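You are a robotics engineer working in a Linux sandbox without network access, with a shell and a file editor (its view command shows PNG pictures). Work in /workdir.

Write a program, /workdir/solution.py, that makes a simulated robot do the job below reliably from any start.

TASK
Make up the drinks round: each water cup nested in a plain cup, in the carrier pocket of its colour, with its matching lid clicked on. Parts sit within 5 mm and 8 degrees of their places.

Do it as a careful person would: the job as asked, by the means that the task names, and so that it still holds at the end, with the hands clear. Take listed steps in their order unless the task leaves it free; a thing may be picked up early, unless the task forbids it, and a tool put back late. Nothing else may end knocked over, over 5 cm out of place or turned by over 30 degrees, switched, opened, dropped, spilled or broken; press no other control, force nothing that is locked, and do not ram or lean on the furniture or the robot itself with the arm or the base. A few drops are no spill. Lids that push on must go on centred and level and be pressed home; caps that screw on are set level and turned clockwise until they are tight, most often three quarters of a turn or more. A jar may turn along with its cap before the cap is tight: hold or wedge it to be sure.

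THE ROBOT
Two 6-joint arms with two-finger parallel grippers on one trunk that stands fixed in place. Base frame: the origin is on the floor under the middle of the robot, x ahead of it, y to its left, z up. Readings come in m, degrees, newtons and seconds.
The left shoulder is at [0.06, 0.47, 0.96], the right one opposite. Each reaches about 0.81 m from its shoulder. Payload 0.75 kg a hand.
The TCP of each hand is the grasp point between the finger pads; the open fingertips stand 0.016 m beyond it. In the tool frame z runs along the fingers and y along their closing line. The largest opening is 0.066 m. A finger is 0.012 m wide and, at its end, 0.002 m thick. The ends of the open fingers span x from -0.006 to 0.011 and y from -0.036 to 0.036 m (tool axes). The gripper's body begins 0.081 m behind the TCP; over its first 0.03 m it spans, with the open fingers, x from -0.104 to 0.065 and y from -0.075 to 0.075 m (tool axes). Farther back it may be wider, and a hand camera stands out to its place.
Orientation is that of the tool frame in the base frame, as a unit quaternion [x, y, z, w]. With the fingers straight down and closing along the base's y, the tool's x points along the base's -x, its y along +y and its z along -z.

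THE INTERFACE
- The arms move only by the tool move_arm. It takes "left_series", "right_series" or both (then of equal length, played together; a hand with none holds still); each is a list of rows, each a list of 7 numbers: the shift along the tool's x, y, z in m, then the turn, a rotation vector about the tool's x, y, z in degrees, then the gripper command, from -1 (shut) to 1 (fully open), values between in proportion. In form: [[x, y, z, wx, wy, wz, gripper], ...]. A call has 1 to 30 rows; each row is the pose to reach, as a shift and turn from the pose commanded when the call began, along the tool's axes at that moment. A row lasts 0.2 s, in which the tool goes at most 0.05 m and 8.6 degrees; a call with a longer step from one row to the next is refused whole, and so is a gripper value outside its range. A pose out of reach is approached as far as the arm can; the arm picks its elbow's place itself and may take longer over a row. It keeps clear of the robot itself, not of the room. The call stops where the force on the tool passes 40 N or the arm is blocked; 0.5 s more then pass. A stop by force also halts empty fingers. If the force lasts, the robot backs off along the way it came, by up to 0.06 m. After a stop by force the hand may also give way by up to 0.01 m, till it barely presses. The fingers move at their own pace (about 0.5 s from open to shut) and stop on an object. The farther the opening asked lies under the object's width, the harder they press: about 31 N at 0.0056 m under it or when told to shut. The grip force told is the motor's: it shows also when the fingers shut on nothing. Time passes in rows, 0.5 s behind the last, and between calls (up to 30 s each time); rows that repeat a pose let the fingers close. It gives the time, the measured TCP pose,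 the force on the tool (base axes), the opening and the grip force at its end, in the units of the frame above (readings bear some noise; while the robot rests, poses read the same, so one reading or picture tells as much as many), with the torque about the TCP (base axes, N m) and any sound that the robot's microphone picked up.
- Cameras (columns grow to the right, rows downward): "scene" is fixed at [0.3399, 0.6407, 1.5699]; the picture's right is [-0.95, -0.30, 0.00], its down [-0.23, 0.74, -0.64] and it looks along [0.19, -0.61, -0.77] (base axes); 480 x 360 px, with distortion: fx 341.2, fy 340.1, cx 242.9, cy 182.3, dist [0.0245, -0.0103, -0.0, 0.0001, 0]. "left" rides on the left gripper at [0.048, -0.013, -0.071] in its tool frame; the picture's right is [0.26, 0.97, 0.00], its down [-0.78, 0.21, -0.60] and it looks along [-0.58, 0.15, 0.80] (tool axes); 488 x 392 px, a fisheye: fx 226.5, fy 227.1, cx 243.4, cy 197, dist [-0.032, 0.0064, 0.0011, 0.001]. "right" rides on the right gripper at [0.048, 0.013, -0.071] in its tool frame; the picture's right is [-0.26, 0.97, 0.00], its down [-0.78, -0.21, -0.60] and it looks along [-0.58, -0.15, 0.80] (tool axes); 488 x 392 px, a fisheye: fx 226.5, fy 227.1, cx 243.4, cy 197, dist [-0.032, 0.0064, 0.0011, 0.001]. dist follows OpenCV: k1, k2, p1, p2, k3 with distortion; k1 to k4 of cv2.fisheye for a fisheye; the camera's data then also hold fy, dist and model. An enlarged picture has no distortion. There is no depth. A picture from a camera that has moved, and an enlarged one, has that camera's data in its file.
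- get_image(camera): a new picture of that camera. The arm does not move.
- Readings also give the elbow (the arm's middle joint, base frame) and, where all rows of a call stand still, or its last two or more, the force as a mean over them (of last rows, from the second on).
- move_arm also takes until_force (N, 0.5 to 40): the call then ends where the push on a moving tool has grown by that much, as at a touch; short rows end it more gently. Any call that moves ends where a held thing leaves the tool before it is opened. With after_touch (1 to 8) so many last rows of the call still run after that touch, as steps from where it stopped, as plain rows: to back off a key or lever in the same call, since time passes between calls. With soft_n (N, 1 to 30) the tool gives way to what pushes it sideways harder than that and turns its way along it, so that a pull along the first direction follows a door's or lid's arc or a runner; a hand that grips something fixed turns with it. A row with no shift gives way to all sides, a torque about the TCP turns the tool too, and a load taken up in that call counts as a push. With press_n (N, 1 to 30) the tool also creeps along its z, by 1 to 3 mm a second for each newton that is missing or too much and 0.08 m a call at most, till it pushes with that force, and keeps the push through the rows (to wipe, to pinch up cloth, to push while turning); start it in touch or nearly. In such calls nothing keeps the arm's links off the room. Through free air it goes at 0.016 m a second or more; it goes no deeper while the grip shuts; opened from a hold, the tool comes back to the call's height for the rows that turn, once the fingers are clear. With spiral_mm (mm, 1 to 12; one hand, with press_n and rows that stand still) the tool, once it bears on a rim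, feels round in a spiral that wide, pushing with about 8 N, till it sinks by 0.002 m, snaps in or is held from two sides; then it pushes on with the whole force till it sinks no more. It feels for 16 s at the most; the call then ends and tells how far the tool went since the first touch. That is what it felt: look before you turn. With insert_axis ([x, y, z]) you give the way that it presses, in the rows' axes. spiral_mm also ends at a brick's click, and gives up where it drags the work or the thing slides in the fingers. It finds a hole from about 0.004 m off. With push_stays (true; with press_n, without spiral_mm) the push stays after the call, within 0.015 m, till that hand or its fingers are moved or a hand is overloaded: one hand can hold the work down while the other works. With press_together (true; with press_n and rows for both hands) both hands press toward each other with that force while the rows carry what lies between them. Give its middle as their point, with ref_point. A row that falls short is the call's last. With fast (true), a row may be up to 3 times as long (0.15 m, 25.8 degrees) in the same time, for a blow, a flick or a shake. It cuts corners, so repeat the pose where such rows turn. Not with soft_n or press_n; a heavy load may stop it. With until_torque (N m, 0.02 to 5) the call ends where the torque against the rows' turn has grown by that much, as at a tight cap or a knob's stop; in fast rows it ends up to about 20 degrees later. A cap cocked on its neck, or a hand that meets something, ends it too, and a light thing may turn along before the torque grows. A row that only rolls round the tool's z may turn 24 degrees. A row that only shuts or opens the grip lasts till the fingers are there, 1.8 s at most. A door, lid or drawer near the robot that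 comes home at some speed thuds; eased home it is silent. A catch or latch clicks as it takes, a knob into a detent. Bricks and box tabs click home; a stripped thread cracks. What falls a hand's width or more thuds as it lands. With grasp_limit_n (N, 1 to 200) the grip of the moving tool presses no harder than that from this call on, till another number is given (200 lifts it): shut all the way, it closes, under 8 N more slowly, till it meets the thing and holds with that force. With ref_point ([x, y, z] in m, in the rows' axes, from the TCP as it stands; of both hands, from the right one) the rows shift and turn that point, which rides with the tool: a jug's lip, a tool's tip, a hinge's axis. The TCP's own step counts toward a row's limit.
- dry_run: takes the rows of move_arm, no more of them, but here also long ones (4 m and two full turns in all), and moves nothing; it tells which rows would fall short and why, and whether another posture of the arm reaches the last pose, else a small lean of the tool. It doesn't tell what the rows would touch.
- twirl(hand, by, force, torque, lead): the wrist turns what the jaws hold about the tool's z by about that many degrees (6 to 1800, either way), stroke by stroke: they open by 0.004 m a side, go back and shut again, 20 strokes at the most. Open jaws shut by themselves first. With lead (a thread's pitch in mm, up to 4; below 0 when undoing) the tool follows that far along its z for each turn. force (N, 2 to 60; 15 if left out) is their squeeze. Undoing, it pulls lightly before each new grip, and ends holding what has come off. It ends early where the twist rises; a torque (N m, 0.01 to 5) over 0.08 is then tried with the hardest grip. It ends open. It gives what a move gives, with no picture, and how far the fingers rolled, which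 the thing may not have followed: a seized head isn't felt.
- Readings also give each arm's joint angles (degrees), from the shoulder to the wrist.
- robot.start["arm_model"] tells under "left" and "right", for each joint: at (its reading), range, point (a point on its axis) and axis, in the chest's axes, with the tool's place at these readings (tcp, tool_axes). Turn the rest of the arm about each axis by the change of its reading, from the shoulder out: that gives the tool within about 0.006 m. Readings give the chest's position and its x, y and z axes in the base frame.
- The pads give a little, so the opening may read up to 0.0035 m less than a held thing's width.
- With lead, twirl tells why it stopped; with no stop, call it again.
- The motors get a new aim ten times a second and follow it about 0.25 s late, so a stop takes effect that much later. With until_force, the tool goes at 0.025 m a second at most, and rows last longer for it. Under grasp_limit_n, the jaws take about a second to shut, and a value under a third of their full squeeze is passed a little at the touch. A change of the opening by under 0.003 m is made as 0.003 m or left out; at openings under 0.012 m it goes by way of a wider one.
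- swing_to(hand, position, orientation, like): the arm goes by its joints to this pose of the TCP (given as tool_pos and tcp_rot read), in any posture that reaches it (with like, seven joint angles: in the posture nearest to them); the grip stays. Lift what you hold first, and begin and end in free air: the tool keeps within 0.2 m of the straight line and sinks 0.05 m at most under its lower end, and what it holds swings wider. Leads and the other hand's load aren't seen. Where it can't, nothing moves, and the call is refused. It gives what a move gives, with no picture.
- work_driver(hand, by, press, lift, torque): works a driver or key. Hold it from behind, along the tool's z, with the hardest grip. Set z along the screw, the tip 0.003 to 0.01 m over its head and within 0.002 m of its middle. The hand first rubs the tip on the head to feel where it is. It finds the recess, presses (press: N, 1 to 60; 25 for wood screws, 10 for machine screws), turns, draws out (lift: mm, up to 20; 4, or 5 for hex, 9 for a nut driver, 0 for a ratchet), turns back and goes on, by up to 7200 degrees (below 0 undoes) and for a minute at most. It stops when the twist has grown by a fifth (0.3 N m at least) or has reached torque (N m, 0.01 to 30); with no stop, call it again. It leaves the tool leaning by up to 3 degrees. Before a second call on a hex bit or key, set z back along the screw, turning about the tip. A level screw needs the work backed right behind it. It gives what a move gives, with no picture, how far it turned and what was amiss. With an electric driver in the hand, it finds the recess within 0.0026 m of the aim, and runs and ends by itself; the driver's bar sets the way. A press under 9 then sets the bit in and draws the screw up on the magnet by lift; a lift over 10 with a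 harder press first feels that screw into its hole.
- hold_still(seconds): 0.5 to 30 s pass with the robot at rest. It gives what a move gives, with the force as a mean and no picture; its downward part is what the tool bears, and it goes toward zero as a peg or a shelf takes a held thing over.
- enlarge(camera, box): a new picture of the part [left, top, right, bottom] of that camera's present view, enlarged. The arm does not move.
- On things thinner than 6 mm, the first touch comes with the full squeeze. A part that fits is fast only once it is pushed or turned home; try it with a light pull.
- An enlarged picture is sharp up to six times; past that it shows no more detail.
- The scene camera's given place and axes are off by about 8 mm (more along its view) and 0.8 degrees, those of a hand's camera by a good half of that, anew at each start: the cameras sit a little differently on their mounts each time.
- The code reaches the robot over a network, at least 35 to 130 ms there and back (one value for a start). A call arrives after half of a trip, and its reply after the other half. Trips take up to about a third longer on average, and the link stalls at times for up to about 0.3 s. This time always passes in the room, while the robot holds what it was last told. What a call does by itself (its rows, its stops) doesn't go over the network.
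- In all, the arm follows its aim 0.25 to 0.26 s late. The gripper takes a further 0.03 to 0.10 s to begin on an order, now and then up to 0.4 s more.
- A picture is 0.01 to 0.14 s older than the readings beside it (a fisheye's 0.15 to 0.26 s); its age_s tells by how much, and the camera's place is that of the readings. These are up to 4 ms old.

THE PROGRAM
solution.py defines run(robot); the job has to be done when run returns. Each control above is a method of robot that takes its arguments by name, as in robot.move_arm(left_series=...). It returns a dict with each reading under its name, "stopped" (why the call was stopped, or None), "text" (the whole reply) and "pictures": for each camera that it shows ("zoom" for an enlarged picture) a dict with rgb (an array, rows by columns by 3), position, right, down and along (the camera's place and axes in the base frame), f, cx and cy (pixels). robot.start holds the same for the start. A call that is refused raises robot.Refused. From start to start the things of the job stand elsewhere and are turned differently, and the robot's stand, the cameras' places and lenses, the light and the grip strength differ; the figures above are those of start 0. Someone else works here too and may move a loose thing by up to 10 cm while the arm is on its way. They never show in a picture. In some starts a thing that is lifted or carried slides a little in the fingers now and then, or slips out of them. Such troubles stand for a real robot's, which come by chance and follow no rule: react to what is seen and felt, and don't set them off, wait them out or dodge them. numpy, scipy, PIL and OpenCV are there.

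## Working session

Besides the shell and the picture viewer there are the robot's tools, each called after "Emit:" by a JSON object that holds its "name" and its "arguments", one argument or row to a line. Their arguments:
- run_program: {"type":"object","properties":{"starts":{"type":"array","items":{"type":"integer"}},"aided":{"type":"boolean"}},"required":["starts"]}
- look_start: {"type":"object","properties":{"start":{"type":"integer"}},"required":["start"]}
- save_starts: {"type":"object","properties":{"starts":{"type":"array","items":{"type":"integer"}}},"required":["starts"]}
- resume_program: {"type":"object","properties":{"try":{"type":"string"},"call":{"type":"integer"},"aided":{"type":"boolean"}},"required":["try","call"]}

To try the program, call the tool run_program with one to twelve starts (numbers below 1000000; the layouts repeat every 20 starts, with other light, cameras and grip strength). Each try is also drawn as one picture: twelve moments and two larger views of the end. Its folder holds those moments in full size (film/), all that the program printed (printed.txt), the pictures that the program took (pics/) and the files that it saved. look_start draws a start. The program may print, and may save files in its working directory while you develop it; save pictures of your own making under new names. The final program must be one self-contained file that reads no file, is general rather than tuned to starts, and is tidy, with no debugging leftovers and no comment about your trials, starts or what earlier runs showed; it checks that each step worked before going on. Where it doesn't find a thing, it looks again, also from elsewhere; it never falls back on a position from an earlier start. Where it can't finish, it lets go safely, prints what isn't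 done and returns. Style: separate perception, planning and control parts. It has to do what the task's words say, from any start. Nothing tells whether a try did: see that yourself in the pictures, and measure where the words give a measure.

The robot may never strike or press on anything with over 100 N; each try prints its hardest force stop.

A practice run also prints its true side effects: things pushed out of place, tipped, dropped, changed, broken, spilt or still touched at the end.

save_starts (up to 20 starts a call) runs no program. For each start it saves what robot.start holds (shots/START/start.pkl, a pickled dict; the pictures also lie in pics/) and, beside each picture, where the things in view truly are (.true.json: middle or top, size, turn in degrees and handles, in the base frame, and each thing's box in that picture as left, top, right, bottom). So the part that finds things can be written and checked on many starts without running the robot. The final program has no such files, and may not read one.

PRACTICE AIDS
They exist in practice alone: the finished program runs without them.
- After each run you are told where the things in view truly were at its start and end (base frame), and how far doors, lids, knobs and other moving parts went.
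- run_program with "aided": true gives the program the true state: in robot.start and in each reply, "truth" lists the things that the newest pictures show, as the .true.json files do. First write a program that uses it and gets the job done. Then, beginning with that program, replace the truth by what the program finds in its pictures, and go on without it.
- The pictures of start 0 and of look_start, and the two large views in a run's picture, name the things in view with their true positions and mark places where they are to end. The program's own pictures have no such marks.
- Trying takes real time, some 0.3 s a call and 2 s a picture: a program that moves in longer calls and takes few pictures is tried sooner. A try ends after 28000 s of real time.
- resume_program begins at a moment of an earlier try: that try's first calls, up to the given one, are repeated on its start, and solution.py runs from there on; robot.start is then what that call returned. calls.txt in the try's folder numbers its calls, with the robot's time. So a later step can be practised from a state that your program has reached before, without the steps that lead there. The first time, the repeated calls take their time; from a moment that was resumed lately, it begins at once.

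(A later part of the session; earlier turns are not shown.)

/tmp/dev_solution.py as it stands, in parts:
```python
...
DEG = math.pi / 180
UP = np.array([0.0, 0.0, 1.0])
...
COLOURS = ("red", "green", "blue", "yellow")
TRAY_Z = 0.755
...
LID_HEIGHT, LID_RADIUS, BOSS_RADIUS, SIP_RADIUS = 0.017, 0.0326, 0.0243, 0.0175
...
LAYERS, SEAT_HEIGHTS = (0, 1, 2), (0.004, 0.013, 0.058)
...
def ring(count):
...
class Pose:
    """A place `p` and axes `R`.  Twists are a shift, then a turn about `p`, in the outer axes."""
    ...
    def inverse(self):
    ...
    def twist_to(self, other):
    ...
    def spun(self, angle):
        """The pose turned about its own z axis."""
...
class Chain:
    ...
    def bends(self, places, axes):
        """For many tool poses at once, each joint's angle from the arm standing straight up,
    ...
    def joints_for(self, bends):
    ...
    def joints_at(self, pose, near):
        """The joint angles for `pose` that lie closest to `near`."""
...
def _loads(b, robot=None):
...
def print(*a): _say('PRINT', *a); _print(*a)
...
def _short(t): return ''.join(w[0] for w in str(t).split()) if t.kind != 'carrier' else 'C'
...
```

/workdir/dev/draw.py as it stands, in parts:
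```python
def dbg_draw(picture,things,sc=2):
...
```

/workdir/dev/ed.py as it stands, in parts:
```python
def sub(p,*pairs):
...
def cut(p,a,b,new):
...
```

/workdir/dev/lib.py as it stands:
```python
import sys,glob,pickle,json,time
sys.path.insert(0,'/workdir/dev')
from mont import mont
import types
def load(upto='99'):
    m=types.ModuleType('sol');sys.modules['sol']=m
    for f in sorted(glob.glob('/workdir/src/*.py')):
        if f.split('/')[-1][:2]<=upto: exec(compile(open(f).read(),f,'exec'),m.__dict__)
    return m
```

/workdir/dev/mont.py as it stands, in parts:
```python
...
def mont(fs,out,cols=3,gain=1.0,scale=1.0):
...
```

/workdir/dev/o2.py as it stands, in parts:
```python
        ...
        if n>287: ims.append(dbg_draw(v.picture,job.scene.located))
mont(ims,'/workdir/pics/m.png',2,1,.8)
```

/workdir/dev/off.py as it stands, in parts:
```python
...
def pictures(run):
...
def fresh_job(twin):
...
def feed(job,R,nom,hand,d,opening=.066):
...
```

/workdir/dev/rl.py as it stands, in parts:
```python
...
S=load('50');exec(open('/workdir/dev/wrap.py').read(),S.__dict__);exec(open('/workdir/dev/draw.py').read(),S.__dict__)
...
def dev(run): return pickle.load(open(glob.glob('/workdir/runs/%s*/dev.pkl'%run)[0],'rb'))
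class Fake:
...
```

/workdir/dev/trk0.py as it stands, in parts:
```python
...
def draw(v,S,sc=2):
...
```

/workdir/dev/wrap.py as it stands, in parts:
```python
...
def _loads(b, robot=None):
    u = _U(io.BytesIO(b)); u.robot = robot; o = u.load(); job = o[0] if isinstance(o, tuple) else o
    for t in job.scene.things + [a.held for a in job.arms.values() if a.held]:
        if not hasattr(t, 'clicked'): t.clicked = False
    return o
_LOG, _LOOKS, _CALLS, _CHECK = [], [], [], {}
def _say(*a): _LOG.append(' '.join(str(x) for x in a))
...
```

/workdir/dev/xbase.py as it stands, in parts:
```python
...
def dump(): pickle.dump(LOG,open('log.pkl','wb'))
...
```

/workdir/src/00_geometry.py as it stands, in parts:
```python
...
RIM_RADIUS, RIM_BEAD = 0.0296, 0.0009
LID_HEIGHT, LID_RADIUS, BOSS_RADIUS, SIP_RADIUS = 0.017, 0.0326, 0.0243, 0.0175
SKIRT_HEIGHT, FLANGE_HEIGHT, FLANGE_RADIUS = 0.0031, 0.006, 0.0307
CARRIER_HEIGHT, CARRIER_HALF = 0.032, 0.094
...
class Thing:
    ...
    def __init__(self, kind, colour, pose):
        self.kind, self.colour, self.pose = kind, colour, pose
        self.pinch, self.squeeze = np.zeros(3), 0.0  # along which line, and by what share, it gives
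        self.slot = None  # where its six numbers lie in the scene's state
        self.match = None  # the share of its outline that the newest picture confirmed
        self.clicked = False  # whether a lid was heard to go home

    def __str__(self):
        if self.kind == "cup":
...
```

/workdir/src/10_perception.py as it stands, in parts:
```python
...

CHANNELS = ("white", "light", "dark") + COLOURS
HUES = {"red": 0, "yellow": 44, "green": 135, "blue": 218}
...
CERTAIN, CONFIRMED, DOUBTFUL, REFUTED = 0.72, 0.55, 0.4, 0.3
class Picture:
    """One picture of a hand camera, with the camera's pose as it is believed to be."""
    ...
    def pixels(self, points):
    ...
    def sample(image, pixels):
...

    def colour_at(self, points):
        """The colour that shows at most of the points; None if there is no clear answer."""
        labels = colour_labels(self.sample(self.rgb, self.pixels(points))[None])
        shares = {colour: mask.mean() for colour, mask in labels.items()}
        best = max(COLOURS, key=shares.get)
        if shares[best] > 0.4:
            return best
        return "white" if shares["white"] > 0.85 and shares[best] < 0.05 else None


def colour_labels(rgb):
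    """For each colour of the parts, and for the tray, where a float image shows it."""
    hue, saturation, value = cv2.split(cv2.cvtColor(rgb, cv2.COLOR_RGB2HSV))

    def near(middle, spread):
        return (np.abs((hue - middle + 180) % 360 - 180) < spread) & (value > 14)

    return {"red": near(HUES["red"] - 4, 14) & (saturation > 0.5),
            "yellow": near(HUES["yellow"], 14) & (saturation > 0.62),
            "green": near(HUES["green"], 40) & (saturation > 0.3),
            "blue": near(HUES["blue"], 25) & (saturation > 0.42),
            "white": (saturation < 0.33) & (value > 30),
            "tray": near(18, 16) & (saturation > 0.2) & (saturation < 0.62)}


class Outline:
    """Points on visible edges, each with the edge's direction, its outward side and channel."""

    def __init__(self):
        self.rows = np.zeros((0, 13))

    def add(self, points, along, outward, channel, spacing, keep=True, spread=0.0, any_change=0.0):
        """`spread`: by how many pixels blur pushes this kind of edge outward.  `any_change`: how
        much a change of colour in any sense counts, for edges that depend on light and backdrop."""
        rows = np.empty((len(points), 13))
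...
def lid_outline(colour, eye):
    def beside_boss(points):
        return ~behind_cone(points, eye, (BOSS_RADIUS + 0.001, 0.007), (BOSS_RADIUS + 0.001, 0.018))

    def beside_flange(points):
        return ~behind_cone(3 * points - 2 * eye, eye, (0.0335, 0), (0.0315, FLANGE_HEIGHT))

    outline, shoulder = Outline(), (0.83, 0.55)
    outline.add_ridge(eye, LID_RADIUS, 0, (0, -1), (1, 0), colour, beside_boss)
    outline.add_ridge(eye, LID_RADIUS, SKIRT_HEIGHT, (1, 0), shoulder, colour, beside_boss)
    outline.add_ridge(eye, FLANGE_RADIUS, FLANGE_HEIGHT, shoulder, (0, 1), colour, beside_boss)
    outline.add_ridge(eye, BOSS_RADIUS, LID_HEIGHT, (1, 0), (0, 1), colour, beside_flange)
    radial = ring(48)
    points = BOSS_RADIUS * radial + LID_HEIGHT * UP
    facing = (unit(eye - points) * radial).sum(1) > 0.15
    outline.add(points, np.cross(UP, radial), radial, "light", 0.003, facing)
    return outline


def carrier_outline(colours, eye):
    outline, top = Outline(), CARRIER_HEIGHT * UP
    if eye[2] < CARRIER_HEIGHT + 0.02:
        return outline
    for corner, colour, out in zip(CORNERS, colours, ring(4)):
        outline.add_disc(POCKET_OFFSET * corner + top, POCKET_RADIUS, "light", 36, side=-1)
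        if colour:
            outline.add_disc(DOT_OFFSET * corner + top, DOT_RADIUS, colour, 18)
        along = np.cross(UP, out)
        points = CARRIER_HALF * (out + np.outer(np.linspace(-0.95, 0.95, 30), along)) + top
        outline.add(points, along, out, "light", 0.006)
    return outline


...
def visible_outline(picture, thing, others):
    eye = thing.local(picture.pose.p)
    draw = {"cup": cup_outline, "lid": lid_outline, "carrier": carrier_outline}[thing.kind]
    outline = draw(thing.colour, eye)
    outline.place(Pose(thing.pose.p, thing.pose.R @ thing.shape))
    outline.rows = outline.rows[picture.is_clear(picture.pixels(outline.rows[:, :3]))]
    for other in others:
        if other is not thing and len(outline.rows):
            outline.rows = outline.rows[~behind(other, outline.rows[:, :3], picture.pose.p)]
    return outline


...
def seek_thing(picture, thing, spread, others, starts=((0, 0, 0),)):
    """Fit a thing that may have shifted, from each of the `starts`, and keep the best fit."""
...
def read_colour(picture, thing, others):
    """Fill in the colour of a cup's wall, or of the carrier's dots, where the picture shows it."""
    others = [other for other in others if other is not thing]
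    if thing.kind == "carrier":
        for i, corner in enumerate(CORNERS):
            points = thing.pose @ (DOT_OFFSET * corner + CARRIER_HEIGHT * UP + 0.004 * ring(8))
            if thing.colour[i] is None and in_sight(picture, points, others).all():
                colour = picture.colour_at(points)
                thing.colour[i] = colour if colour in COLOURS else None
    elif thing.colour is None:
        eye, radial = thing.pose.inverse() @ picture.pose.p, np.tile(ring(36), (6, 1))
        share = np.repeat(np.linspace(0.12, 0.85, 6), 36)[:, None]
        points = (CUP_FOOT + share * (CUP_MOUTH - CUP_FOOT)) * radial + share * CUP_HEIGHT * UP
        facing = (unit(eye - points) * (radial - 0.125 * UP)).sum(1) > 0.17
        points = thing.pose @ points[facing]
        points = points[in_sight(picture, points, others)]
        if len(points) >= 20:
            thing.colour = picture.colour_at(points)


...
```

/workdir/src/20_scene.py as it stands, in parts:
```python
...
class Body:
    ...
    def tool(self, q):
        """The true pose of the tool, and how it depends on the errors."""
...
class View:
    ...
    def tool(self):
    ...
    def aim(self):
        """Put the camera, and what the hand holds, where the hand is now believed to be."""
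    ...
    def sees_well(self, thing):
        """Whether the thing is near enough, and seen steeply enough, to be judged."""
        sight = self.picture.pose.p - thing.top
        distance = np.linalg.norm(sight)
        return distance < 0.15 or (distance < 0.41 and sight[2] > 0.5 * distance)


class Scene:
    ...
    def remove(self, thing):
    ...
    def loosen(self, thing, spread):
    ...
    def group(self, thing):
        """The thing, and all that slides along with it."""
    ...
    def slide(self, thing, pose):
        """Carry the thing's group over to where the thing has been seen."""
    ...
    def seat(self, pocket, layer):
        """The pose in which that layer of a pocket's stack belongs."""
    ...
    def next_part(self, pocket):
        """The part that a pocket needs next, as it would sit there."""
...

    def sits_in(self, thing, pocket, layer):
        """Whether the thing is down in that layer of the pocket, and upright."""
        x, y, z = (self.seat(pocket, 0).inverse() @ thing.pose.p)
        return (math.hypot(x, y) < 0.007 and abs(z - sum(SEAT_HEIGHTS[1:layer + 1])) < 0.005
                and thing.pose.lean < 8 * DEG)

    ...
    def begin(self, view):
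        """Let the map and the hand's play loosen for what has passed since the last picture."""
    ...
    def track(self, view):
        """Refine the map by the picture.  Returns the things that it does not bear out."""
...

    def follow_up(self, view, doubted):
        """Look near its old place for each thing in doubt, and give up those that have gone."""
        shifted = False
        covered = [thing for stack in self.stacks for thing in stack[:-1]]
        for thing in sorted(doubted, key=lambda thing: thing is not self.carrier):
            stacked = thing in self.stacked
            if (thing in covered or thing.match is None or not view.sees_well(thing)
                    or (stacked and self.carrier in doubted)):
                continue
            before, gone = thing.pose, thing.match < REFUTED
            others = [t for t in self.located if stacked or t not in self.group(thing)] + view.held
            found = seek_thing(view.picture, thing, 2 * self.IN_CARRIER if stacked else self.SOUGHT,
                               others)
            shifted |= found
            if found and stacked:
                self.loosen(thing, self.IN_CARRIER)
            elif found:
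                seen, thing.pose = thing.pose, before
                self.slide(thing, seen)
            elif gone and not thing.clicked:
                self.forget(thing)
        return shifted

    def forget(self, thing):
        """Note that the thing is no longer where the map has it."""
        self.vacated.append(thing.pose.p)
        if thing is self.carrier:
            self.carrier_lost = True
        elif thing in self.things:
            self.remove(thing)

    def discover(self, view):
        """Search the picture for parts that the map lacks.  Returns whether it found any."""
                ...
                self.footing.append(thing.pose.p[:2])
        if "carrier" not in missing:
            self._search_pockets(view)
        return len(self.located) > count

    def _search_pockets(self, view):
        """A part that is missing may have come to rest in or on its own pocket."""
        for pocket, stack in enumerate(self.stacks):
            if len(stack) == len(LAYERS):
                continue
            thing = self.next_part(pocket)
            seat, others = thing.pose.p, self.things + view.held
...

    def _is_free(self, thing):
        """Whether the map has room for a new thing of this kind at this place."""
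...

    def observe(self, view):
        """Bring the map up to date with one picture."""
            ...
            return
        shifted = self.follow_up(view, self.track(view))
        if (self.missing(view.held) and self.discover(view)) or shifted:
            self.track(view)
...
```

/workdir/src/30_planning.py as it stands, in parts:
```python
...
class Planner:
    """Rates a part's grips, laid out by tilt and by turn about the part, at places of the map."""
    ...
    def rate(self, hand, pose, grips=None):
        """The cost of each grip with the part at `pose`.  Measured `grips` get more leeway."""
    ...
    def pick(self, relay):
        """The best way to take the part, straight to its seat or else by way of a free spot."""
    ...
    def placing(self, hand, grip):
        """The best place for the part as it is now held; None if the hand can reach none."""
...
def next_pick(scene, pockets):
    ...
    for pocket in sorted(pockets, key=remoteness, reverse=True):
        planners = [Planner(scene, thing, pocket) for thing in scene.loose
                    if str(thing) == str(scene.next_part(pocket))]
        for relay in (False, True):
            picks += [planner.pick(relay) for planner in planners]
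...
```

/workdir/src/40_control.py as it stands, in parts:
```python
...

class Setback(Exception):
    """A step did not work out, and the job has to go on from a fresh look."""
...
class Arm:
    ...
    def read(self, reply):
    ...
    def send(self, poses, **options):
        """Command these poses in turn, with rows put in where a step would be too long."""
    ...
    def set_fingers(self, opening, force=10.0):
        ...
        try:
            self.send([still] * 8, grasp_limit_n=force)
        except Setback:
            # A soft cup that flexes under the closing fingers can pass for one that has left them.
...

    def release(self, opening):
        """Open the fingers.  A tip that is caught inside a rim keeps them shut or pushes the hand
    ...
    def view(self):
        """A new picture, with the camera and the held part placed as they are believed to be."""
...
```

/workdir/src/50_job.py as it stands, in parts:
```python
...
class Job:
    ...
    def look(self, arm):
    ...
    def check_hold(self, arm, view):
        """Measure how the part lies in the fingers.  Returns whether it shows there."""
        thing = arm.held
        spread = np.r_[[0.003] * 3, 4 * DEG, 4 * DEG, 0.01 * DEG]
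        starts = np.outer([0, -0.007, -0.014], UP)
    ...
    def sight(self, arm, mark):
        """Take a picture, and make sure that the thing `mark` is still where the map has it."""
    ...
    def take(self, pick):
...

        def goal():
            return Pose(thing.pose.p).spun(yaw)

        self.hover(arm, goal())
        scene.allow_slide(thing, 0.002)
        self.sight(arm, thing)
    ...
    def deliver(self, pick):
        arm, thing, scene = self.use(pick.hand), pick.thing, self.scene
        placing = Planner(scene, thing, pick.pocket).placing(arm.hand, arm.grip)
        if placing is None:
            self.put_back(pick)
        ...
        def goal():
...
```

```bash
cd /workdir/dev && grep -n "LOOK11[0-9]" ../runs/040_start76/log.txt | cut -c1-120; cat > o3.py <<'E'
from off import *
job0,R,nom=fresh_job('040_start76');D=dev('040_start76')
k=int(sys.argv[1]);job=S._loads(D['looks'][k]['state'],R);ims=[];sc=job.scene;arm=job.arms['left']
for n,hand,d in pictures('039_start76'):
    if 390<=n<=395:
        v=feed(job,R,nom,hand,d,.059);lid=[t for t in sc.things if str(t)=='yellow lid'][0]
        print(n,lid.pose.yaw/DEG,lid.match,[(S._short(t),round(t.pose.yaw/DEG,1)) for t in sc.things if t.kind=='lid'])
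    if n==395:
        arm.grip=lid.pose.inverse()@v.tool;arm.held=lid;lid.pinch=arm.grip.R[:,1];sc.remove(lid)
    if 398<=n<=404:
        R.pic=d;tool=Picture(d).pose@nom[hand].inverse();arm.q=arm.chain.joints_at(tool,arm.chain.joints_for(arm.chain.bends(tool.p,tool.R)));arm.opening=.049
        job.look(arm);pk=[i for i,s in enumerate(sc.stacks) if len(s)==2][0]
        print(n,'held yaw',lid.pose.yaw/DEG,lid.match,'seat',sc.seat(pk,2).yaw/DEG,'q',arm.q/DEG)
        if n==398:
            P=Planner(sc,lid,pk);print(P.rate('left',P.seat,[arm.grip])[0][[-3,-2,-1,0,1,2,3]],P.placing('left',arm.grip))
    if n==414:
        arm.held=None;lid.pinch=np.zeros(3);lid.pose=sc.seat(pk,2);sc.add(lid,sc.IN_CARRIER);sc.stacks[pk].append(lid)
        v=feed(job,R,nom,hand,d,.059);print(n,[(S._short(t),round(t.pose.yaw/DEG,1)) for t in sc.things if t.kind=='lid'])
E
python3 o3.py 112
```

```text
422:  #316 LOOK110 l t568 [-0.2 -0.3  0. ] [ 0.1 -0.  -0. ] HELD 0.86 sq0.005 [ 0. -0. -0.] [ 0.1 -0.4  0.5] C:95 yl:100
424:  #318 LOOK111 l t571 [ 0.1 -0.2 -0. ] [-0.  -0.1  0. ] HELD 0.77 sq0.012 [-0.2  0.1  0.2] [ 0.3 -0.3 -0.2] C:98 yl:
439:  #331 LOOK112 l t590 [-0.  -0.2 -0.1] [-0.  0. -0.]  C:98 yl:100 rl:87 bl:100 
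444:  #333 LOOK113 l t596 [ 0.1 -0.   0.2] [0.1 0.  0. ]  C:86 yl:100 pc:59 ywc:100 rl:82 gl:88 bl:79 
446:  #335 LOOK114 l t601 [ 0.1 -0.1 -0.4] [-0.1 -0.   0. ]  C:90 yl:100 pc:72 ywc:78 rl:85 gl:100 bl:100 
449:  #337 LOOK115 l t604 [-0.3  0.3 -0.1] [-0. -0.  0.]  C:88 yl:100 pc:73 ywc:49 gl:59 bl:74 
453:  #340 LOOK116 l t609 [ 0.1 -0.5  0.3] [ 0.   0.  -0.1] HELD 0.80 sq0.005 [-0.6  0.1  0.3] [-0.   0.6 -0.5] C:70 rl:
457:  #342 LOOK117 l t616 [ 0.3  0.2 -0.1] [-0.  0.  0.] HELD 0.89 sq0.008 [-0.1  0.   0.1] [-0.4  0.1  0.6] C:96 pc:86 
459:  #344 LOOK118 l t619 [ 0.1 -0.   0.2] [-0. -0.  0.] HELD 0.82 sq0.007 [ 0.2 -0.1  0.1] [-0.3 -0.2  0.4] C:98 pc:91 
471:  #354 LOOK119 l t633 [ 0.3 -0.4 -0.4] [ 0.1 -0.1  0. ]  C:97 pc:89 ywc:68 gl:87 bl:78 yl:96 
390 -179.4551585693891 0.9999999999999999 [('yl', -179.5), ('rl', 89.6), ('gl', 87.1), ('bl', 88.1)]
392 -179.07753754195485 1.0 [('yl', -179.1), ('rl', 89.6), ('gl', 87.0), ('bl', 88.1)]
395 -179.26366567646377 1.0 [('yl', -179.3), ('rl', 89.6), ('gl', 87.0), ('bl', 88.1)]
398 held yaw -179.0701932000461 0.8064516129032258 seat 89.20239436841183 q [ 54.1  16.4 100.4  -7.8  57.8  61. ]
[0.6 0.5 0.5 0.4 0.4 0.3 0.2] Placing(spot=None, spin=np.float64(0.0))
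400 held yaw 89.76252597726906 0.8225806451612904 seat 89.24839519598095 q [ 30.1  23.2  90.2  15.2  63.1 -65.8]
402 held yaw 87.32253176856362 0.7540983606557377 seat 89.25453102609512 q [ 30.2  26.   92.2  15.6  58.8 -67.4]
404 held yaw 83.30854420171025 0.8032786885245902 seat 89.240646370189 q [ 31.   27.8  88.4  13.2  63.4 -66.2]
414 [('rl', 89.6), ('gl', 88.6), ('bl', 87.5), ('yl', 100.4)]
```

```bash
cd /workdir/dev && python3 - <<'E'
import cv2,numpy as np
ims=[]
for n in (395,398,400,402,404,414):
    im=cv2.imread('/workdir/runs/039_start76/pics/%d_left.png'%n); im=np.clip(im*(170/np.percentile(im.mean(2),85)),0,255).astype(np.uint8)
    ims.append(cv2.resize(im[40:230,160:350],None,fx=2.6,fy=2.6,interpolation=cv2.INTER_CUBIC))
cv2.imwrite('/workdir/pics/m.png',np.vstack([np.hstack(ims[:3]),np.hstack(ims[3:])]))
E
awk '$1>345' ../runs/039_start76/calls.txt | awk '{printf "%s:%s%s ",$1,$2,substr($4,1,1)}'
```

```text
346:613.4g 347:615.9m 348:617.2m 349:617.3g 350:619.8m 351:623.2m 352:623.3g 353:629.5m 354:629.6g 355:632.3m 356:632.4g 357:634.0m 358:634.1g 359:636.6m 360:638.0m 361:639.4m 362:640.8m 363:642.2m 364:643.6m 365:645.9m 366:648.3m 367:648.4g 368:652.4m 
```

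View /workdir/pics/m.png

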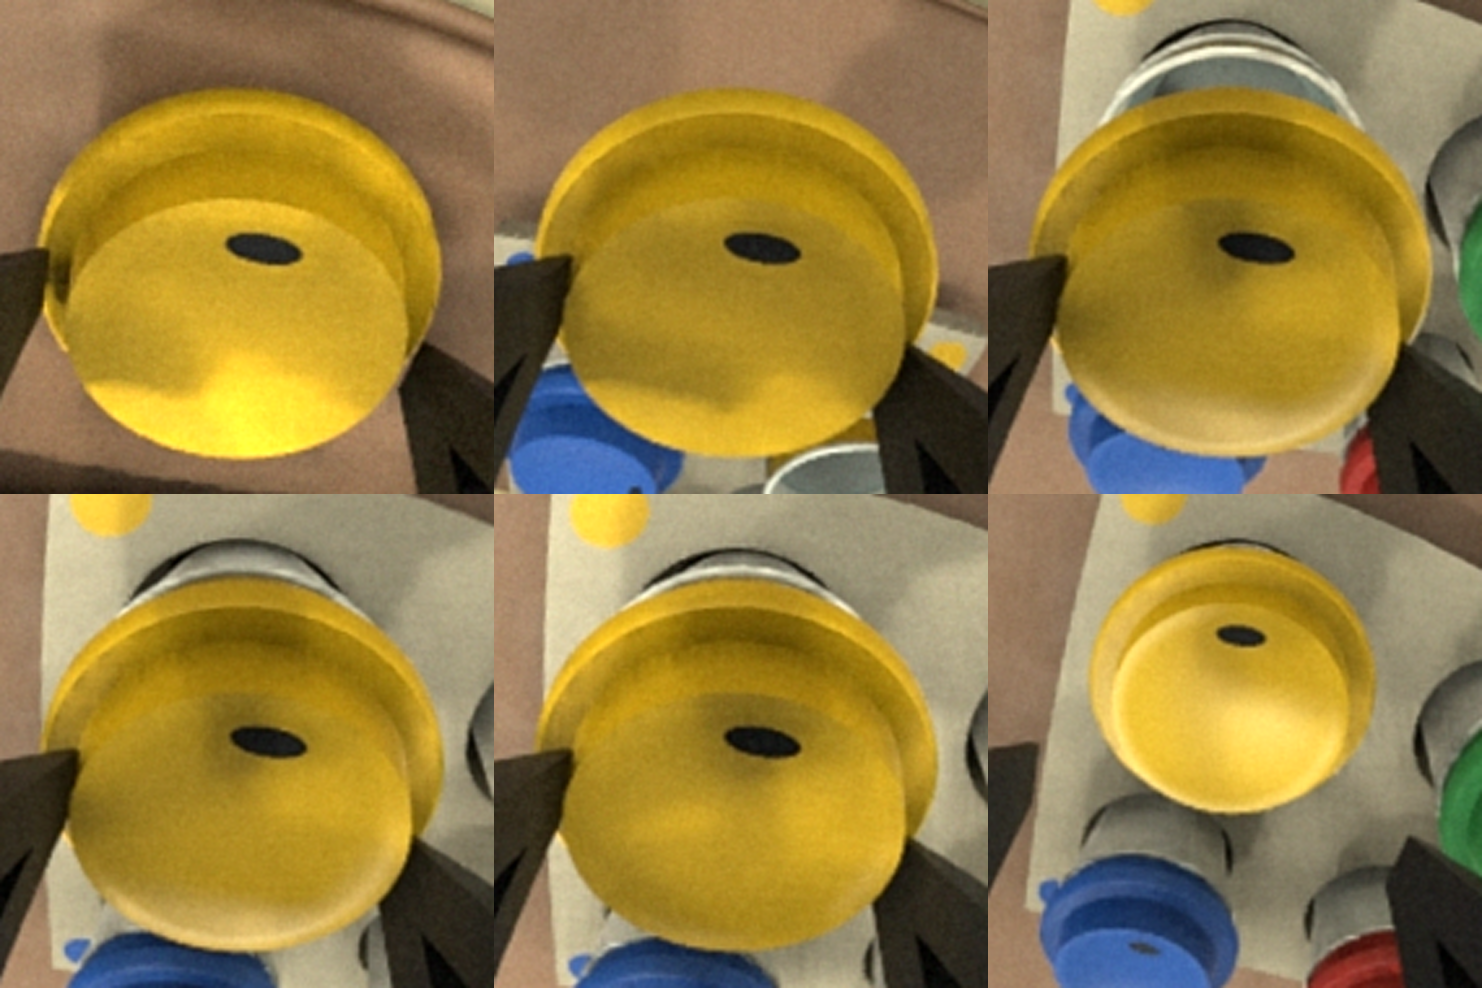

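```bash
cd /workdir/dev && cat >> o3.py <<'E'
E
python3 - <<'E'
s=open('/workdir/dev/o3.py').read()
s=s.replace("job.look(arm);pk","""v=arm.view();sc.begin(v);v.aim();job.check_hold(arm,v);sc.observe(v)
        im=dbg_draw(v.picture,[lid],4);u=v.picture.pixels(lid.pose@(SIP_RADIUS*ring(120)+LID_HEIGHT*UP))*4+1.5
        for i,p in enumerate(u): cv2.circle(im,tuple(int(x) for x in p),3 if i==0 else 1,(255,255,255),-1)
        ims.append(im[160:920,640:1400]);print(np.round(arm.grip.p*1000,1),lid.pose.lean/DEG,lid.squeeze,'tool yaw',v.tool.yaw/DEG)
        pk""")
s+="mont(ims,'/workdir/pics/m.png',2,1,.8)\n"
open('/workdir/dev/o4.py','w').write(s)
E
python3 o4.py 112
```

```text
390 -179.4551585693891 0.9999999999999999 [('yl', -179.5), ('rl', 89.6), ('gl', 87.1), ('bl', 88.1)]
392 -179.07753754195485 1.0 [('yl', -179.1), ('rl', 89.6), ('gl', 87.0), ('bl', 88.1)]
395 -179.26366567646377 1.0 [('yl', -179.3), ('rl', 89.6), ('gl', 87.0), ('bl', 88.1)]
[-3.   0.1 24.2] 0.764267925122165 0.0054690847923480265 tool yaw 176.6204298497977
398 held yaw -179.0701932000461 0.8064516129032258 seat 89.20239436841183 q [ 54.1  16.4 100.4  -7.8  57.8  61. ]
[0.6 0.5 0.5 0.4 0.4 0.3 0.2] Placing(spot=None, spin=np.float64(0.0))
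[-3.3  0.2 24. ] 0.2895088970841401 0.008536768043156878 tool yaw 84.63147453624099
400 held yaw 89.76252597726906 0.8225806451612904 seat 89.24839519598095 q [ 30.1  23.2  90.2  15.2  63.1 -65.8]
[-4.5 -0.5 24. ] 3.20531388058823 0.00984922679633033 tool yaw 84.14688536249858
402 held yaw 87.32253176856362 0.7540983606557377 seat 89.25453102609512 q [ 30.2  26.   92.2  15.6  58.8 -67.4]
[-4.  -1.1 24.5] 0.9640968063524845 0.004788885975624383 tool yaw 82.87273156682949
404 held yaw 83.30854420171025 0.8032786885245902 seat 89.240646370189 q [ 31.   27.8  88.4  13.2  63.4 -66.2]
414 [('rl', 89.6), ('gl', 88.6), ('bl', 87.5), ('yl', 100.4)]
```

View /workdir/pics/m.png

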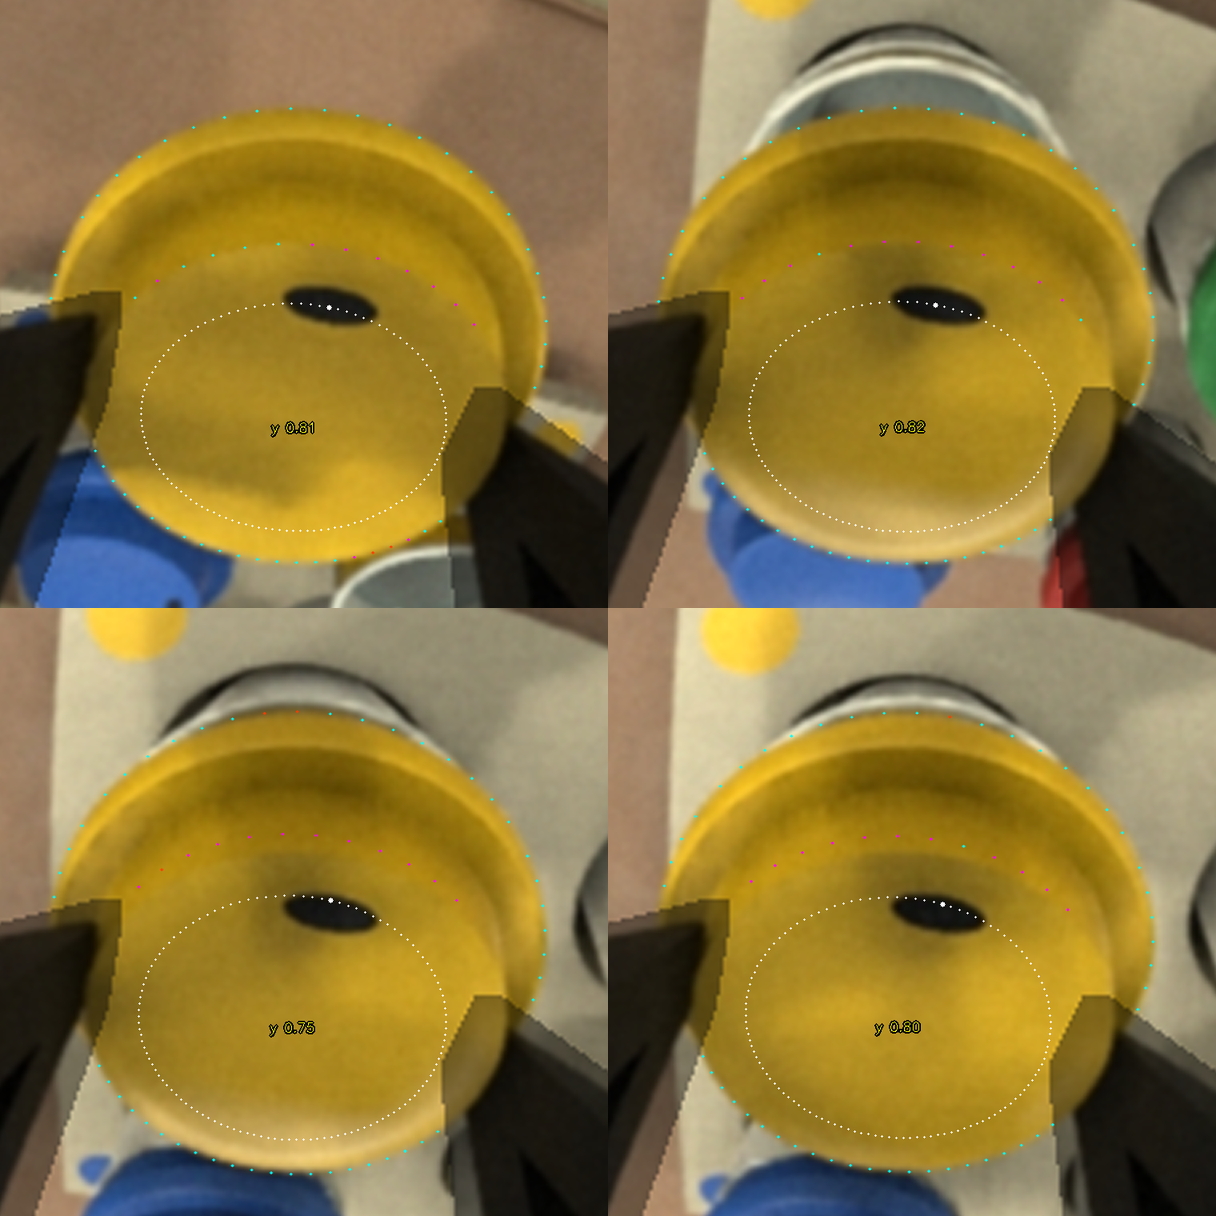

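```bash
cd /workdir/dev && cat > h1.py <<'E'
from rl import *
out=[]
for run in ('040_start64','040_start67','040_start71','031_start51'):
    D=dev(run)
    for L in D['looks']:
        job=S._loads(L['state'],Fake(L));arm=job.arms[L['hand']]
        if arm.held and arm.held.kind=='lid':
            v=arm.view();job.check_hold(arm,v);lid=arm.held
            if lid.match>.97:
                g=np.arange(-.009,.009,.0001);X,Y=np.meshgrid(g,g,indexing='ij');P=np.dstack([X+SIP_RADIUS,Y,X*0+LID_HEIGHT])
                I=v.picture.sample(v.picture.rgb,v.picture.pixels(lid.pose@P)).max(2);lo=I[85:95,85:95].mean();hi=np.median(I[60:120][:,[15,165]])
                m=(I<(lo+hi)/2)&(np.abs(X)<.005)&(np.abs(Y)<.007)
                out.append([X[m].mean(),Y[m].mean(),2*X[m].std(),2*Y[m].std()])
out=np.array(out)*1000;print(len(out),np.round(np.median(out,0),2).tolist(),np.round(out.std(0),2).tolist())
print([t for t in L['truth'] if 'lid' in t['name']][0])
E
python3 h1.py
```

```text
29 [0.18, -0.05, 2.19, 4.7] [0.2, 0.19, 0.14, 0.15]
{'name': 'cup lid', 'centre': [0.631, -0.027, 0.838], 'size': [0.066, 0.066, 0.017], 'yaw': -90.0, 'tilt': 0, 'foot_top_z': [0.83, 0.847]}
```

```bash
cd /workdir/dev && cat > h2.py <<'E'
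# consistency of the measured grip over the looks of one lid transfer
from rl import *
import os
def seqs():
    f='/tmp/lidseq.pkl'
    if os.path.exists(f): return pickle.load(open(f,'rb'))
    out=[]
    for p in sorted(glob.glob('/workdir/runs/03[015]_*/dev.pkl')+glob.glob('/workdir/runs/040_*/dev.pkl')):
        D=pickle.load(open(p,'rb'));cur=[]
        for L in D['looks']:
            job=S._loads(L['state'],Fake(L));arm=job.arms[L['hand']]
            if arm.held and arm.held.kind=='lid': cur.append(L)
            elif cur: out.append((p.split('/')[-2],cur));cur=[]
    pickle.dump(out,open(f,'wb'));return out
if __name__=='__main__':
    for code in sys.argv[1:]: exec(open(code).read(),S.__dict__)
    rows=[];ms=[]
    for run,cur in seqs():
        grip=None;G=[]
        for L in cur[:4]:
            job=S._loads(L['state'],Fake(L));arm=job.arms[L['hand']]
            if grip is not None: arm.grip,arm.held.squeeze=grip,sq
            G0=arm.grip;v=arm.view();ok=job.check_hold(arm,v);grip,sq=arm.grip,arm.held.squeeze;ms.append(arm.held.match or 0)
            if G: 
                a,b=G[-1].inverse(),grip.inverse();t=a.twist_to(b);up=a.R[:,2];side=np.array([0,1,0.]);fw=np.cross(side,up)
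                rows.append([*(np.array([fw,side,up])@t[:3]*1000),*(np.array([fw,side,up])@t[3:]/DEG)])
                if np.abs(rows[-1][3:]).max()>2.5: print(run,L['n'],np.array(rows[-1]),'%.2f'%ms[-1])
            G.append(grip)
    r=np.abs(rows);np.set_printoptions(precision=2);print(len(r));print(np.percentile(r,[50,90,98],axis=0));print(np.percentile(ms,[0,2,10,50]))
E
time python3 h2.py
```

```text
030_start46 242 [ 1.  -0.1 -1.  -2.2  0.1 -3. ] 0.91
030_start47 263 [ 0.1  0.1 -0.2  0.2  0.   2.6] 0.91
031_start52 287 [ 0.3  0.1 -0.9  2.2 -7.9 -0. ] 0.84
031_start56 300 [ 0.8  0.2 -1.1 -1.2 -4.2  3. ] 0.88
031_start56 302 [ 0.6  0.3 -1.1  1.3 -3.9  0. ] 0.91
031_start56 304 [ 0.5  0.2 -0.9  0.  -2.8  0. ] 0.88
035_start47 264 [ 0.   0.1 -0.2  0.1  0.2  2.7] 0.91
040_start67 262 [ 0.1  0.1 -0.2  0.  -0.   3.6] 0.88
321
[[0.16 0.05 0.1  0.11 0.13 0.2 ]
 [0.41 0.12 0.35 0.33 0.35 0.76]
 [0.67 0.17 1.33 0.9  1.22 2.01]]
[0.71 0.81 0.87 0.97]
real	0m50.737s
user	0m45.565s
sys	0m1.710s
```

```bash
cd /workdir/dev && cat ed.py && python3 - <<'E'
from ed import *
sub('00',"LID_HEIGHT, LID_RADIUS, BOSS_RADIUS, SIP_RADIUS = 0.017, 0.0326, 0.0243, 0.0175\n",
"LID_HEIGHT, LID_RADIUS, BOSS_RADIUS = 0.017, 0.0326, 0.0243\nSIP_RADIUS, SIP_HALF = 0.0177, np.array([0.0022, 0.0047, 0])  # the oval hole's place and size\n")
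sub('10','''    outline.add(points, np.cross(UP, radial), radial, "light", 0.003, facing)
    return outline
''','''    outline.add(points, np.cross(UP, radial), radial, "light", 0.003, facing, any_change=ANYC)
    return outline


def add_sip_hole(outline):
    radial = ring(12)
    outline.add(SIP_HALF * radial + [SIP_RADIUS, 0, LID_HEIGHT], SIP_HALF * np.cross(UP, radial),
                radial, "dark", 0.003)
''','''    outline = draw(thing.colour, eye)
''','''    outline = draw(thing.colour, eye)
    if thing.kind == "lid" and thing.pinch.any() and HOLE:
        add_sip_hole(outline)
''','CHANNELS = ("white"','ANYC, HOLE, YAWS = 0.7, True, 3\nCHANNELS = ("white"')
sub('50',"4 * DEG, 4 * DEG, 0.01 * DEG]","4 * DEG, 4 * DEG, (YAWS if thing.kind == \"lid\" else 0.01) * DEG]")
E
for c in "0.7,False,0.01" "0,True,3" "0.7,True,3" ; do echo "ANYC,HOLE,YAWS=$c" > /tmp/c_$c.py; (python3 h2.py /tmp/c_$c.py > /tmp/o_$c.txt &) ; done; sleep 100; tail -n 20 /tmp/o_0*.txt
```

```text
def sub(p,*pairs):
    import glob
    p=glob.glob('/workdir/src/'+p+'*')[0] if p[0].isdigit() else '/workdir/dev/'+p;s=open(p).read()
    for a,b in zip(pairs[::2],pairs[1::2]):
        assert s.count(a)==1,(p,a,s.count(a));s=s.replace(a,b)
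    open(p,'w').write(s)
def cut(p,a,b,new):
    import glob
    p=glob.glob('/workdir/src/'+p+'*')[0] if p[0].isdigit() else '/workdir/dev/'+p;s=open(p).read()
    assert s.count(a)==1,(a,s.count(a));i=s.index(a);j=s.index(b,i) if b else len(s)
    open(p,'w').write(s[:i]+new+s[j:])
==> /tmp/o_0,True,3.txt <==
030_start46 242 [ 1.  -0.1 -1.  -2.2  0.  -2.9] 0.91
030_start47 263 [ 0.1  0.  -0.2  0.2  0.   2.8] 0.89
031_start52 287 [ 0.3  0.1 -0.9  2.3 -8.  -0. ] 0.84
031_start56 300 [ 0.8  0.2 -1.1 -1.  -4.2  3.1] 0.86
031_start56 302 [ 0.6  0.3 -1.1  1.1 -4.   0.1] 0.91
031_start56 304 [ 0.6  0.2 -1.1  0.4 -2.8  0.5] 0.94
035_start47 264 [ 0.   0.1 -0.2  0.1  0.2  2.8] 0.91
040_start67 262 [ 0.1  0.1 -0.3 -0.1 -0.   3.6] 0.86
321
[[0.15 0.05 0.09 0.11 0.13 0.2 ]
 [0.42 0.13 0.37 0.35 0.36 0.79]
 [0.7  0.17 1.5  0.91 1.35 2.11]]
[0.69 0.81 0.87 0.97]

==> /tmp/o_0.7,False,0.01.txt <==
030_start46 242 [ 1.  -0.1 -1.  -2.2  0.1 -2.9] 0.97
030_start47 263 [ 0.   0.1 -0.2  0.3  0.1  2.8] 0.91
035_start47 264 [-0.   0.1 -0.1  0.3  0.3  2.8] 0.95
040_start67 262 [ 0.1  0.1 -0.2  0.1  0.   3.6] 0.92
321
[[0.16 0.05 0.09 0.1  0.13 0.22]
 [0.41 0.12 0.36 0.31 0.32 0.75]
 [0.67 0.16 1.25 0.6  0.62 1.8 ]]
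[0.74 0.84 0.91 0.98]

==> /tmp/o_0.7,True,3.txt <==
030_start46 242 [ 1.  -0.1 -1.  -2.2  0.1 -2.9] 0.97
030_start47 263 [ 0.1  0.  -0.2  0.2  0.   2.7] 0.94
035_start47 264 [-0.   0.1 -0.2  0.3  0.2  2.8] 0.95
040_start67 262 [ 0.1  0.1 -0.2  0.1  0.1  3.6] 0.92
321
[[0.16 0.05 0.1  0.11 0.12 0.21]
 [0.4  0.12 0.35 0.32 0.33 0.77]
 [0.66 0.15 1.24 0.62 0.6  1.81]]
[0.74 0.84 0.91 0.98]
```

```bash
cd /workdir/dev && python3 - <<'E'
from ed import *
sub('00',"LID_HEIGHT, LID_RADIUS, BOSS_RADIUS = 0.017, 0.0326, 0.0243\nSIP_RADIUS, SIP_HALF = 0.0177, np.array([0.0022, 0.0047, 0])  # the oval hole's place and size\n",
"LID_HEIGHT, LID_RADIUS, BOSS_RADIUS, SIP_RADIUS = 0.017, 0.0326, 0.0243, 0.0177\n")
cut('10','\n\ndef add_sip_hole','\n\ndef carrier_outline','')
sub('10','any_change=ANYC','any_change=0.7','''    if thing.kind == "lid" and thing.pinch.any() and HOLE:
        add_sip_hole(outline)
''','','ANYC, HOLE, YAWS = 0.7, True, 3\n','')
sub('50',"(YAWS if thing.kind == \"lid\" else 0.01) * DEG]","0.01 * DEG]")
E
grep -n -B3 -A4 'any_change=0.7)' ../src/10*; python3 o4.py 112 | grep -v "^\[0\|^39[025]"
```

```text
191-    radial = ring(48)
192-    points = BOSS_RADIUS * radial + LID_HEIGHT * UP
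193-    facing = (unit(eye - points) * radial).sum(1) > 0.15
194:    outline.add(points, np.cross(UP, radial), radial, "light", 0.003, facing, any_change=0.7)
195-    return outline
196-
197-
198-def carrier_outline(colours, eye):
[-3.   0.1 24.2] 0.792544775441905 0.006816321692713183 tool yaw 176.62328684761374
398 held yaw -179.11393094785544 0.9032258064516129 seat 89.19562082872221 q [ 54.1  16.4 100.4  -7.8  57.8  61. ]
[-3.2  0.3 23.9] 0.22878929695649944 0.010113891267408517 tool yaw 84.62933798633678
400 held yaw 89.90744273714911 0.9032258064516129 seat 89.24698569655429 q [ 30.1  23.2  90.2  15.2  63.1 -65.8]
[-3.4  0.2 23.5] 0.5805552701857123 0.016117921891767202 tool yaw 84.15146048762134
402 held yaw 89.63038354613292 0.873015873015873 seat 89.25672872344401 q [ 30.2  26.   92.2  15.6  58.8 -67.4]
[-3.2 -0.1 23.7] 4.12462666789628 0.017881957310674036 tool yaw 82.87475511382132
404 held yaw 86.91263243137833 0.9032258064516129 seat 89.24432456340294 q [ 31.   27.8  88.4  13.2  63.4 -66.2]
414 [('rl', 89.6), ('gl', 88.6), ('bl', 87.5), ('yl', 100.4)]
```

```bash
cd /workdir/dev && python3 - <<'E'
from ed import *
sub('00','''        self.clicked = False  # whether a lid was heard to go home
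''','''        self.clicked = False  # whether a lid was heard to go home
        self.shades = np.zeros((0, 3), np.float32)  # what all pictures have shown of a cup's wall
''')
cut('10','    def colour_at(self, points):','\n\ndef colour_labels','''    def shades_at(self, points):
        return self.sample(self.rgb, self.pixels(points))
''')
sub('10','''class Outline:
''','''def main_colour(shades):
    """The colour of most of these samples; None if there is no clear answer.  A label or a glint
    is white too, so white takes more samples than the others."""
    shares = {colour: mask.mean() for colour, mask in colour_labels(shades[None]).items()}
    best = max(COLOURS, key=shares.get)
    if shares[best] > 0.4:
        return best
    return "white" if len(shades) >= 36 and shares["white"] > 0.85 and shares[best] < 0.05 else None


class Outline:
''','''    """Fill in the colour of a cup's wall, or of the carrier's dots, where the picture shows it."""''',
'''    """Note the colour of a cup's wall, or of the carrier's dots, where the picture shows it."""''',
'''                colour = picture.colour_at(points)
                thing.colour[i] = colour if colour in COLOURS else None
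    elif thing.colour is None:
''','''                thing.colour[i] = main_colour(picture.shades_at(points))
    else:
''','''            thing.colour = picture.colour_at(points)
''','''            thing.shades = np.vstack([thing.shades, picture.shades_at(points)])
            thing.colour = main_colour(thing.shades) or thing.colour
''')
sub('20','''        return distance < 0.15 or (distance < 0.41 and sight[2] > 0.5 * distance)
''','''        return distance < 0.41 and sight[2] > (0.25 if distance < 0.15 else 0.5) * distance
''','''    def sits_in(self, thing, pocket, layer):
''','''    def is_covered(self, thing):
        """Whether another part sits in or on the part."""
        offsets = np.array([other.pose.p - thing.pose.p for other in self.things])
        above = (np.linalg.norm(offsets[:, :2], axis=1) < 0.02) & (offsets[:, 2] > 0.004)
        return thing is not self.carrier and above.any()

    def parts_for(self, pocket):
        """The loose parts that would do for the pocket's next layer."""
        name = str(self.next_part(pocket))
        return [thing for thing in self.loose if str(thing) == name and not self.is_covered(thing)]

    def sits_in(self, thing, pocket, layer):
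''')
cut('20','    def follow_up(self, view, doubted):','    def forget(self','''    def follow_up(self, view, doubted):
        """Look near its old place for each thing in doubt, and give up those that have gone."""
        shifted, covered = False, list(filter(self.is_covered, doubted))
        for thing in sorted(doubted, key=lambda thing: thing is not self.carrier):
            raised = thing in self.stacked or thing.pose.p[2] > TRAY_Z + 0.003
            if (thing in covered or thing.match is None or not view.sees_well(thing)
                    or (raised and self.carrier in doubted)):
                continue
            before, gone = thing.pose, thing.match < REFUTED
            others = [t for t in self.located if raised or t not in self.group(thing)] + view.held
            found = seek_thing(view.picture, thing, 2 * self.IN_CARRIER if raised else self.SOUGHT,
                               others)
            shifted |= found
            if found and raised:
                self.loosen(thing, self.IN_CARRIER)
            elif found:
                seen, thing.pose = thing.pose, before
                self.slide(thing, seen)
            elif gone and not thing.clicked:
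                self.forget(thing)
        return shifted

''')
sub('20','''        if "carrier" not in missing:
            self._search_pockets(view)
        return len''','''        return len''')
cut('20','    def _search_pockets(self, view):','    def _is_free','''    def search_pockets(self, view):
        """A missing part may have come to rest in or on its own pocket.  Returns whether so."""
        count = len(self.things)
        for pocket, stack in enumerate(self.stacks):
            missing = self.missing(view.held)
            if len(stack) == len(LAYERS) or "carrier" in missing:
                continue
            thing = self.next_part(pocket)
            seat, others = thing.pose.p, self.things + view.held
            if (str(thing) in missing and view.sees_well(thing)
                    and seek_thing(view.picture, thing, 2 * self.IN_CARRIER, others)
                    and thing.match > CERTAIN and thing.pose.p[2] > seat[2] - 0.004):
                self.add(thing, self.IN_CARRIER)
        return len(self.things) > count

''')
sub('20','''        shifted = self.follow_up(view, self.track(view))
''','''        doubted = self.track(view)
        if self.search_pockets(view):
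            doubted = self.track(view)
        shifted = self.follow_up(view, doubted)
''','''        for pocket, stack in enumerate(self.stacks):
            if stack and not (stack[-1].clicked or self.sits_in(stack[-1], pocket, len(stack) - 1)):
                stack.pop()
''','''        self.review_stacks()

    def review_stacks(self):
        """Count a cup to a stack exactly while it is seen to sit there."""
        for pocket, stack in enumerate(self.stacks):
            layer = len(stack)
            if stack and not (stack[-1].clicked or self.sits_in(stack[-1], pocket, layer - 1)):
                stack.pop()
            elif layer < LAYERS[-1] and self.carrier in self.located:
                name = str(self.next_part(pocket))
                stack += [thing for thing in self.loose
                          if str(thing) == name and self.sits_in(thing, pocket, layer)][:1]
''')
sub('30','''        planners = [Planner(scene, thing, pocket) for thing in scene.loose
                    if str(thing) == str(scene.next_part(pocket))]
''','''        planners = [Planner(scene, thing, pocket) for thing in scene.parts_for(pocket)]
''')
sub('50','''        def goal():
            return Pose(thing.pose.p).spun(yaw)
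''','''        def goal():
            if thing not in scene.parts_for(pick.pocket):
                raise Setback(f"the {thing} is not the part to be taken next")
            return Pose(thing.pose.p).spun(yaw)
''','''        placing = Planner(scene, thing, pick.pocket).placing(arm.hand, arm.grip)
''','''        if str(thing) != str(scene.next_part(pick.pocket)):
            raise Setback(f"the pocket is not ready for the {thing}")
        placing = Planner(scene, thing, pick.pocket).placing(arm.hand, arm.grip)
''')
cut('40','        try:\n            self.send([still] * 8','    def release','''        for rows in HOLDS:
            try:
                self.send([still] * rows, grasp_limit_n=force)
                return
            except Setback:
                # A soft cup that flexes under the fingers can pass for one that has left them.
                if "left the tool" not in str(self.reply["stopped"]):
                    raise
                self.command = still

''')
sub('40','class Setback(Exception):','HOLDS = (8, 4, 4)\n\n\nclass Setback(Exception):')
sub('wrap.py',"        if not hasattr(t, 'clicked'): t.clicked = False\n","        if not hasattr(t, 'clicked'): t.clicked = False\n        if not hasattr(t, 'shades'): t.shades = np.zeros((0, 3), np.float32)\n")
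E
python3 off.py 039_start67 040_start67 0 40 | cut -c1-230; python3 o2.py | grep -v "^     [023] "
```

```text
6 left pc(557,68):98 pc(584,203):100 ['red water cup', 'green water cup', 'green lid', 'plain cup', 'blue water cup', 'blue lid', 'plain cup', 'yellow water cup']
10 right pc(560,73):96 pc(588,208):- pc(377,96):100 Nwc(384,213):- ['red water cup', 'green water cup', 'green lid', 'blue water cup', 'plain cup', 'yellow water cup']
12 right pc(561,73):- pc(588,208):- pc(377,96):- Nwc(385,213):- Nwc(364,-351):100 Nwc(413,-451):99 gwc(516,-405):100 ['red water cup', 'blue water cup', 'plain cup', 'yellow water cup']
15 right pc(561,74):- pc(588,209):- pc(377,97):- Nwc(384,214):- Nwc(365,-351):100 rwc(415,-451):100 gwc(517,-405):100 Nwc(543,-292):- ['blue water cup', 'plain cup', 'yellow water cup']
17 right pc(561,74):- pc(588,209):- pc(378,97):89 Nwc(385,214):- Nwc(365,-351):- rwc(415,-451):- gwc(518,-405):- ywc(544,-292):100 ['blue water cup', 'plain cup']
21 left pc(561,74):95 pc(588,209):97 pc(378,97):97 Nwc(385,215):100 Nwc(365,-351):- rwc(415,-451):- gwc(518,-405):- ywc(544,-292):- ['blue water cup', 'plain cup']
24 left pc(560,74):- pc(587,209):91 pc(377,97):- pc(385,215):96 Nwc(365,-351):- rwc(415,-451):- gwc(518,-404):- ywc(543,-291):- ['blue water cup']
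26 left pc(561,74):95 pc(587,209):99 pc(377,97):- pc(385,215):- Nwc(365,-351):- rwc(415,-451):- gwc(518,-405):- ywc(543,-292):- ['blue water cup']
30 right pc(561,75):- pc(588,210):- pc(378,97):- pc(385,215):- Nwc(366,-351):- rwc(417,-450):98 gwc(519,-404):100 ywc(545,-291):94 ['blue water cup']
33 right pc(561,75):- pc(588,209):- pc(378,97):- pc(385,215):- Nwc(366,-351):100 rwc(416,-451):96 gwc(519,-404):99 ywc(544,-292):- ['blue water cup']
35 right pc(561,75):- pc(588,209):- pc(378,97):- pc(385,215):- Nwc(366,-351):- rwc(417,-451):100 gwc(519,-404):98 ywc(544,-291):98 ['blue water cup']
38 right pc(561,75):- pc(588,210):- pc(378,97):86 pc(385,215):- Nwc(366,-351):- rwc(417,-451):- gwc(519,-404):100 ywc(545,-291):91 ['blue water cup']
40 right pc(561,75):- pc(588,210):- pc(378,97):- pc(385,215):- bwc(366,-351):99 rwc(417,-450):- gwc(520,-404):99 ywc(545,-291):94 []
287 right C:97 yl:100 pc:92 pc:64 ywc:88 gwc:96 bl:94 []
     1 pc[[-0.  -1.3  0.2] lean1] ywc[[-0.8 -0.9 14.7] lean1]
     loose [('gl', array([ 391., -120.,  755.])), ('yl', array([390.,  60., 755.]))]
289 right C:99 yl:100 []
     1 pc[[-0.1 -1.4  0.2] lean1] ywc[[-1.  -1.  14.8] lean1]
     loose [('gl', array([ 391., -120.,  755.])), ('yl', array([410., -14., 755.]))]
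292 right C:98 pc:40 ywc:100 gwc:100 rl:89 yl:100 []
     1 pc[[ 0.4 -1.4  0.3] lean1] ywc[[-0.5 -0.2 14.7] lean1]
     loose [('gl', array([ 390., -120.,  755.])), ('yl', array([411., -14., 755.]))]
297 right C:100 pc:99 gwc:90 rl:90 yl:100 []
     1 pc[[ 0.8 -1.   0.3] lean1] ywc[[-0.4  0.1 14.9] lean1]
     loose [('gl', array([ 390., -120.,  755.])), ('yl', array([411., -14., 755.]))]
302 right C:99 pc:82 ywc:24 gwc:84 rl:75 yl:97 []
     1 pc[[ 1.1 -1.   0.4] lean1] ywc[[-0.4  0.1 15. ] lean1]
     loose [('gl', array([ 390., -120.,  755.])), ('yl', array([411., -14., 755.]))]
```

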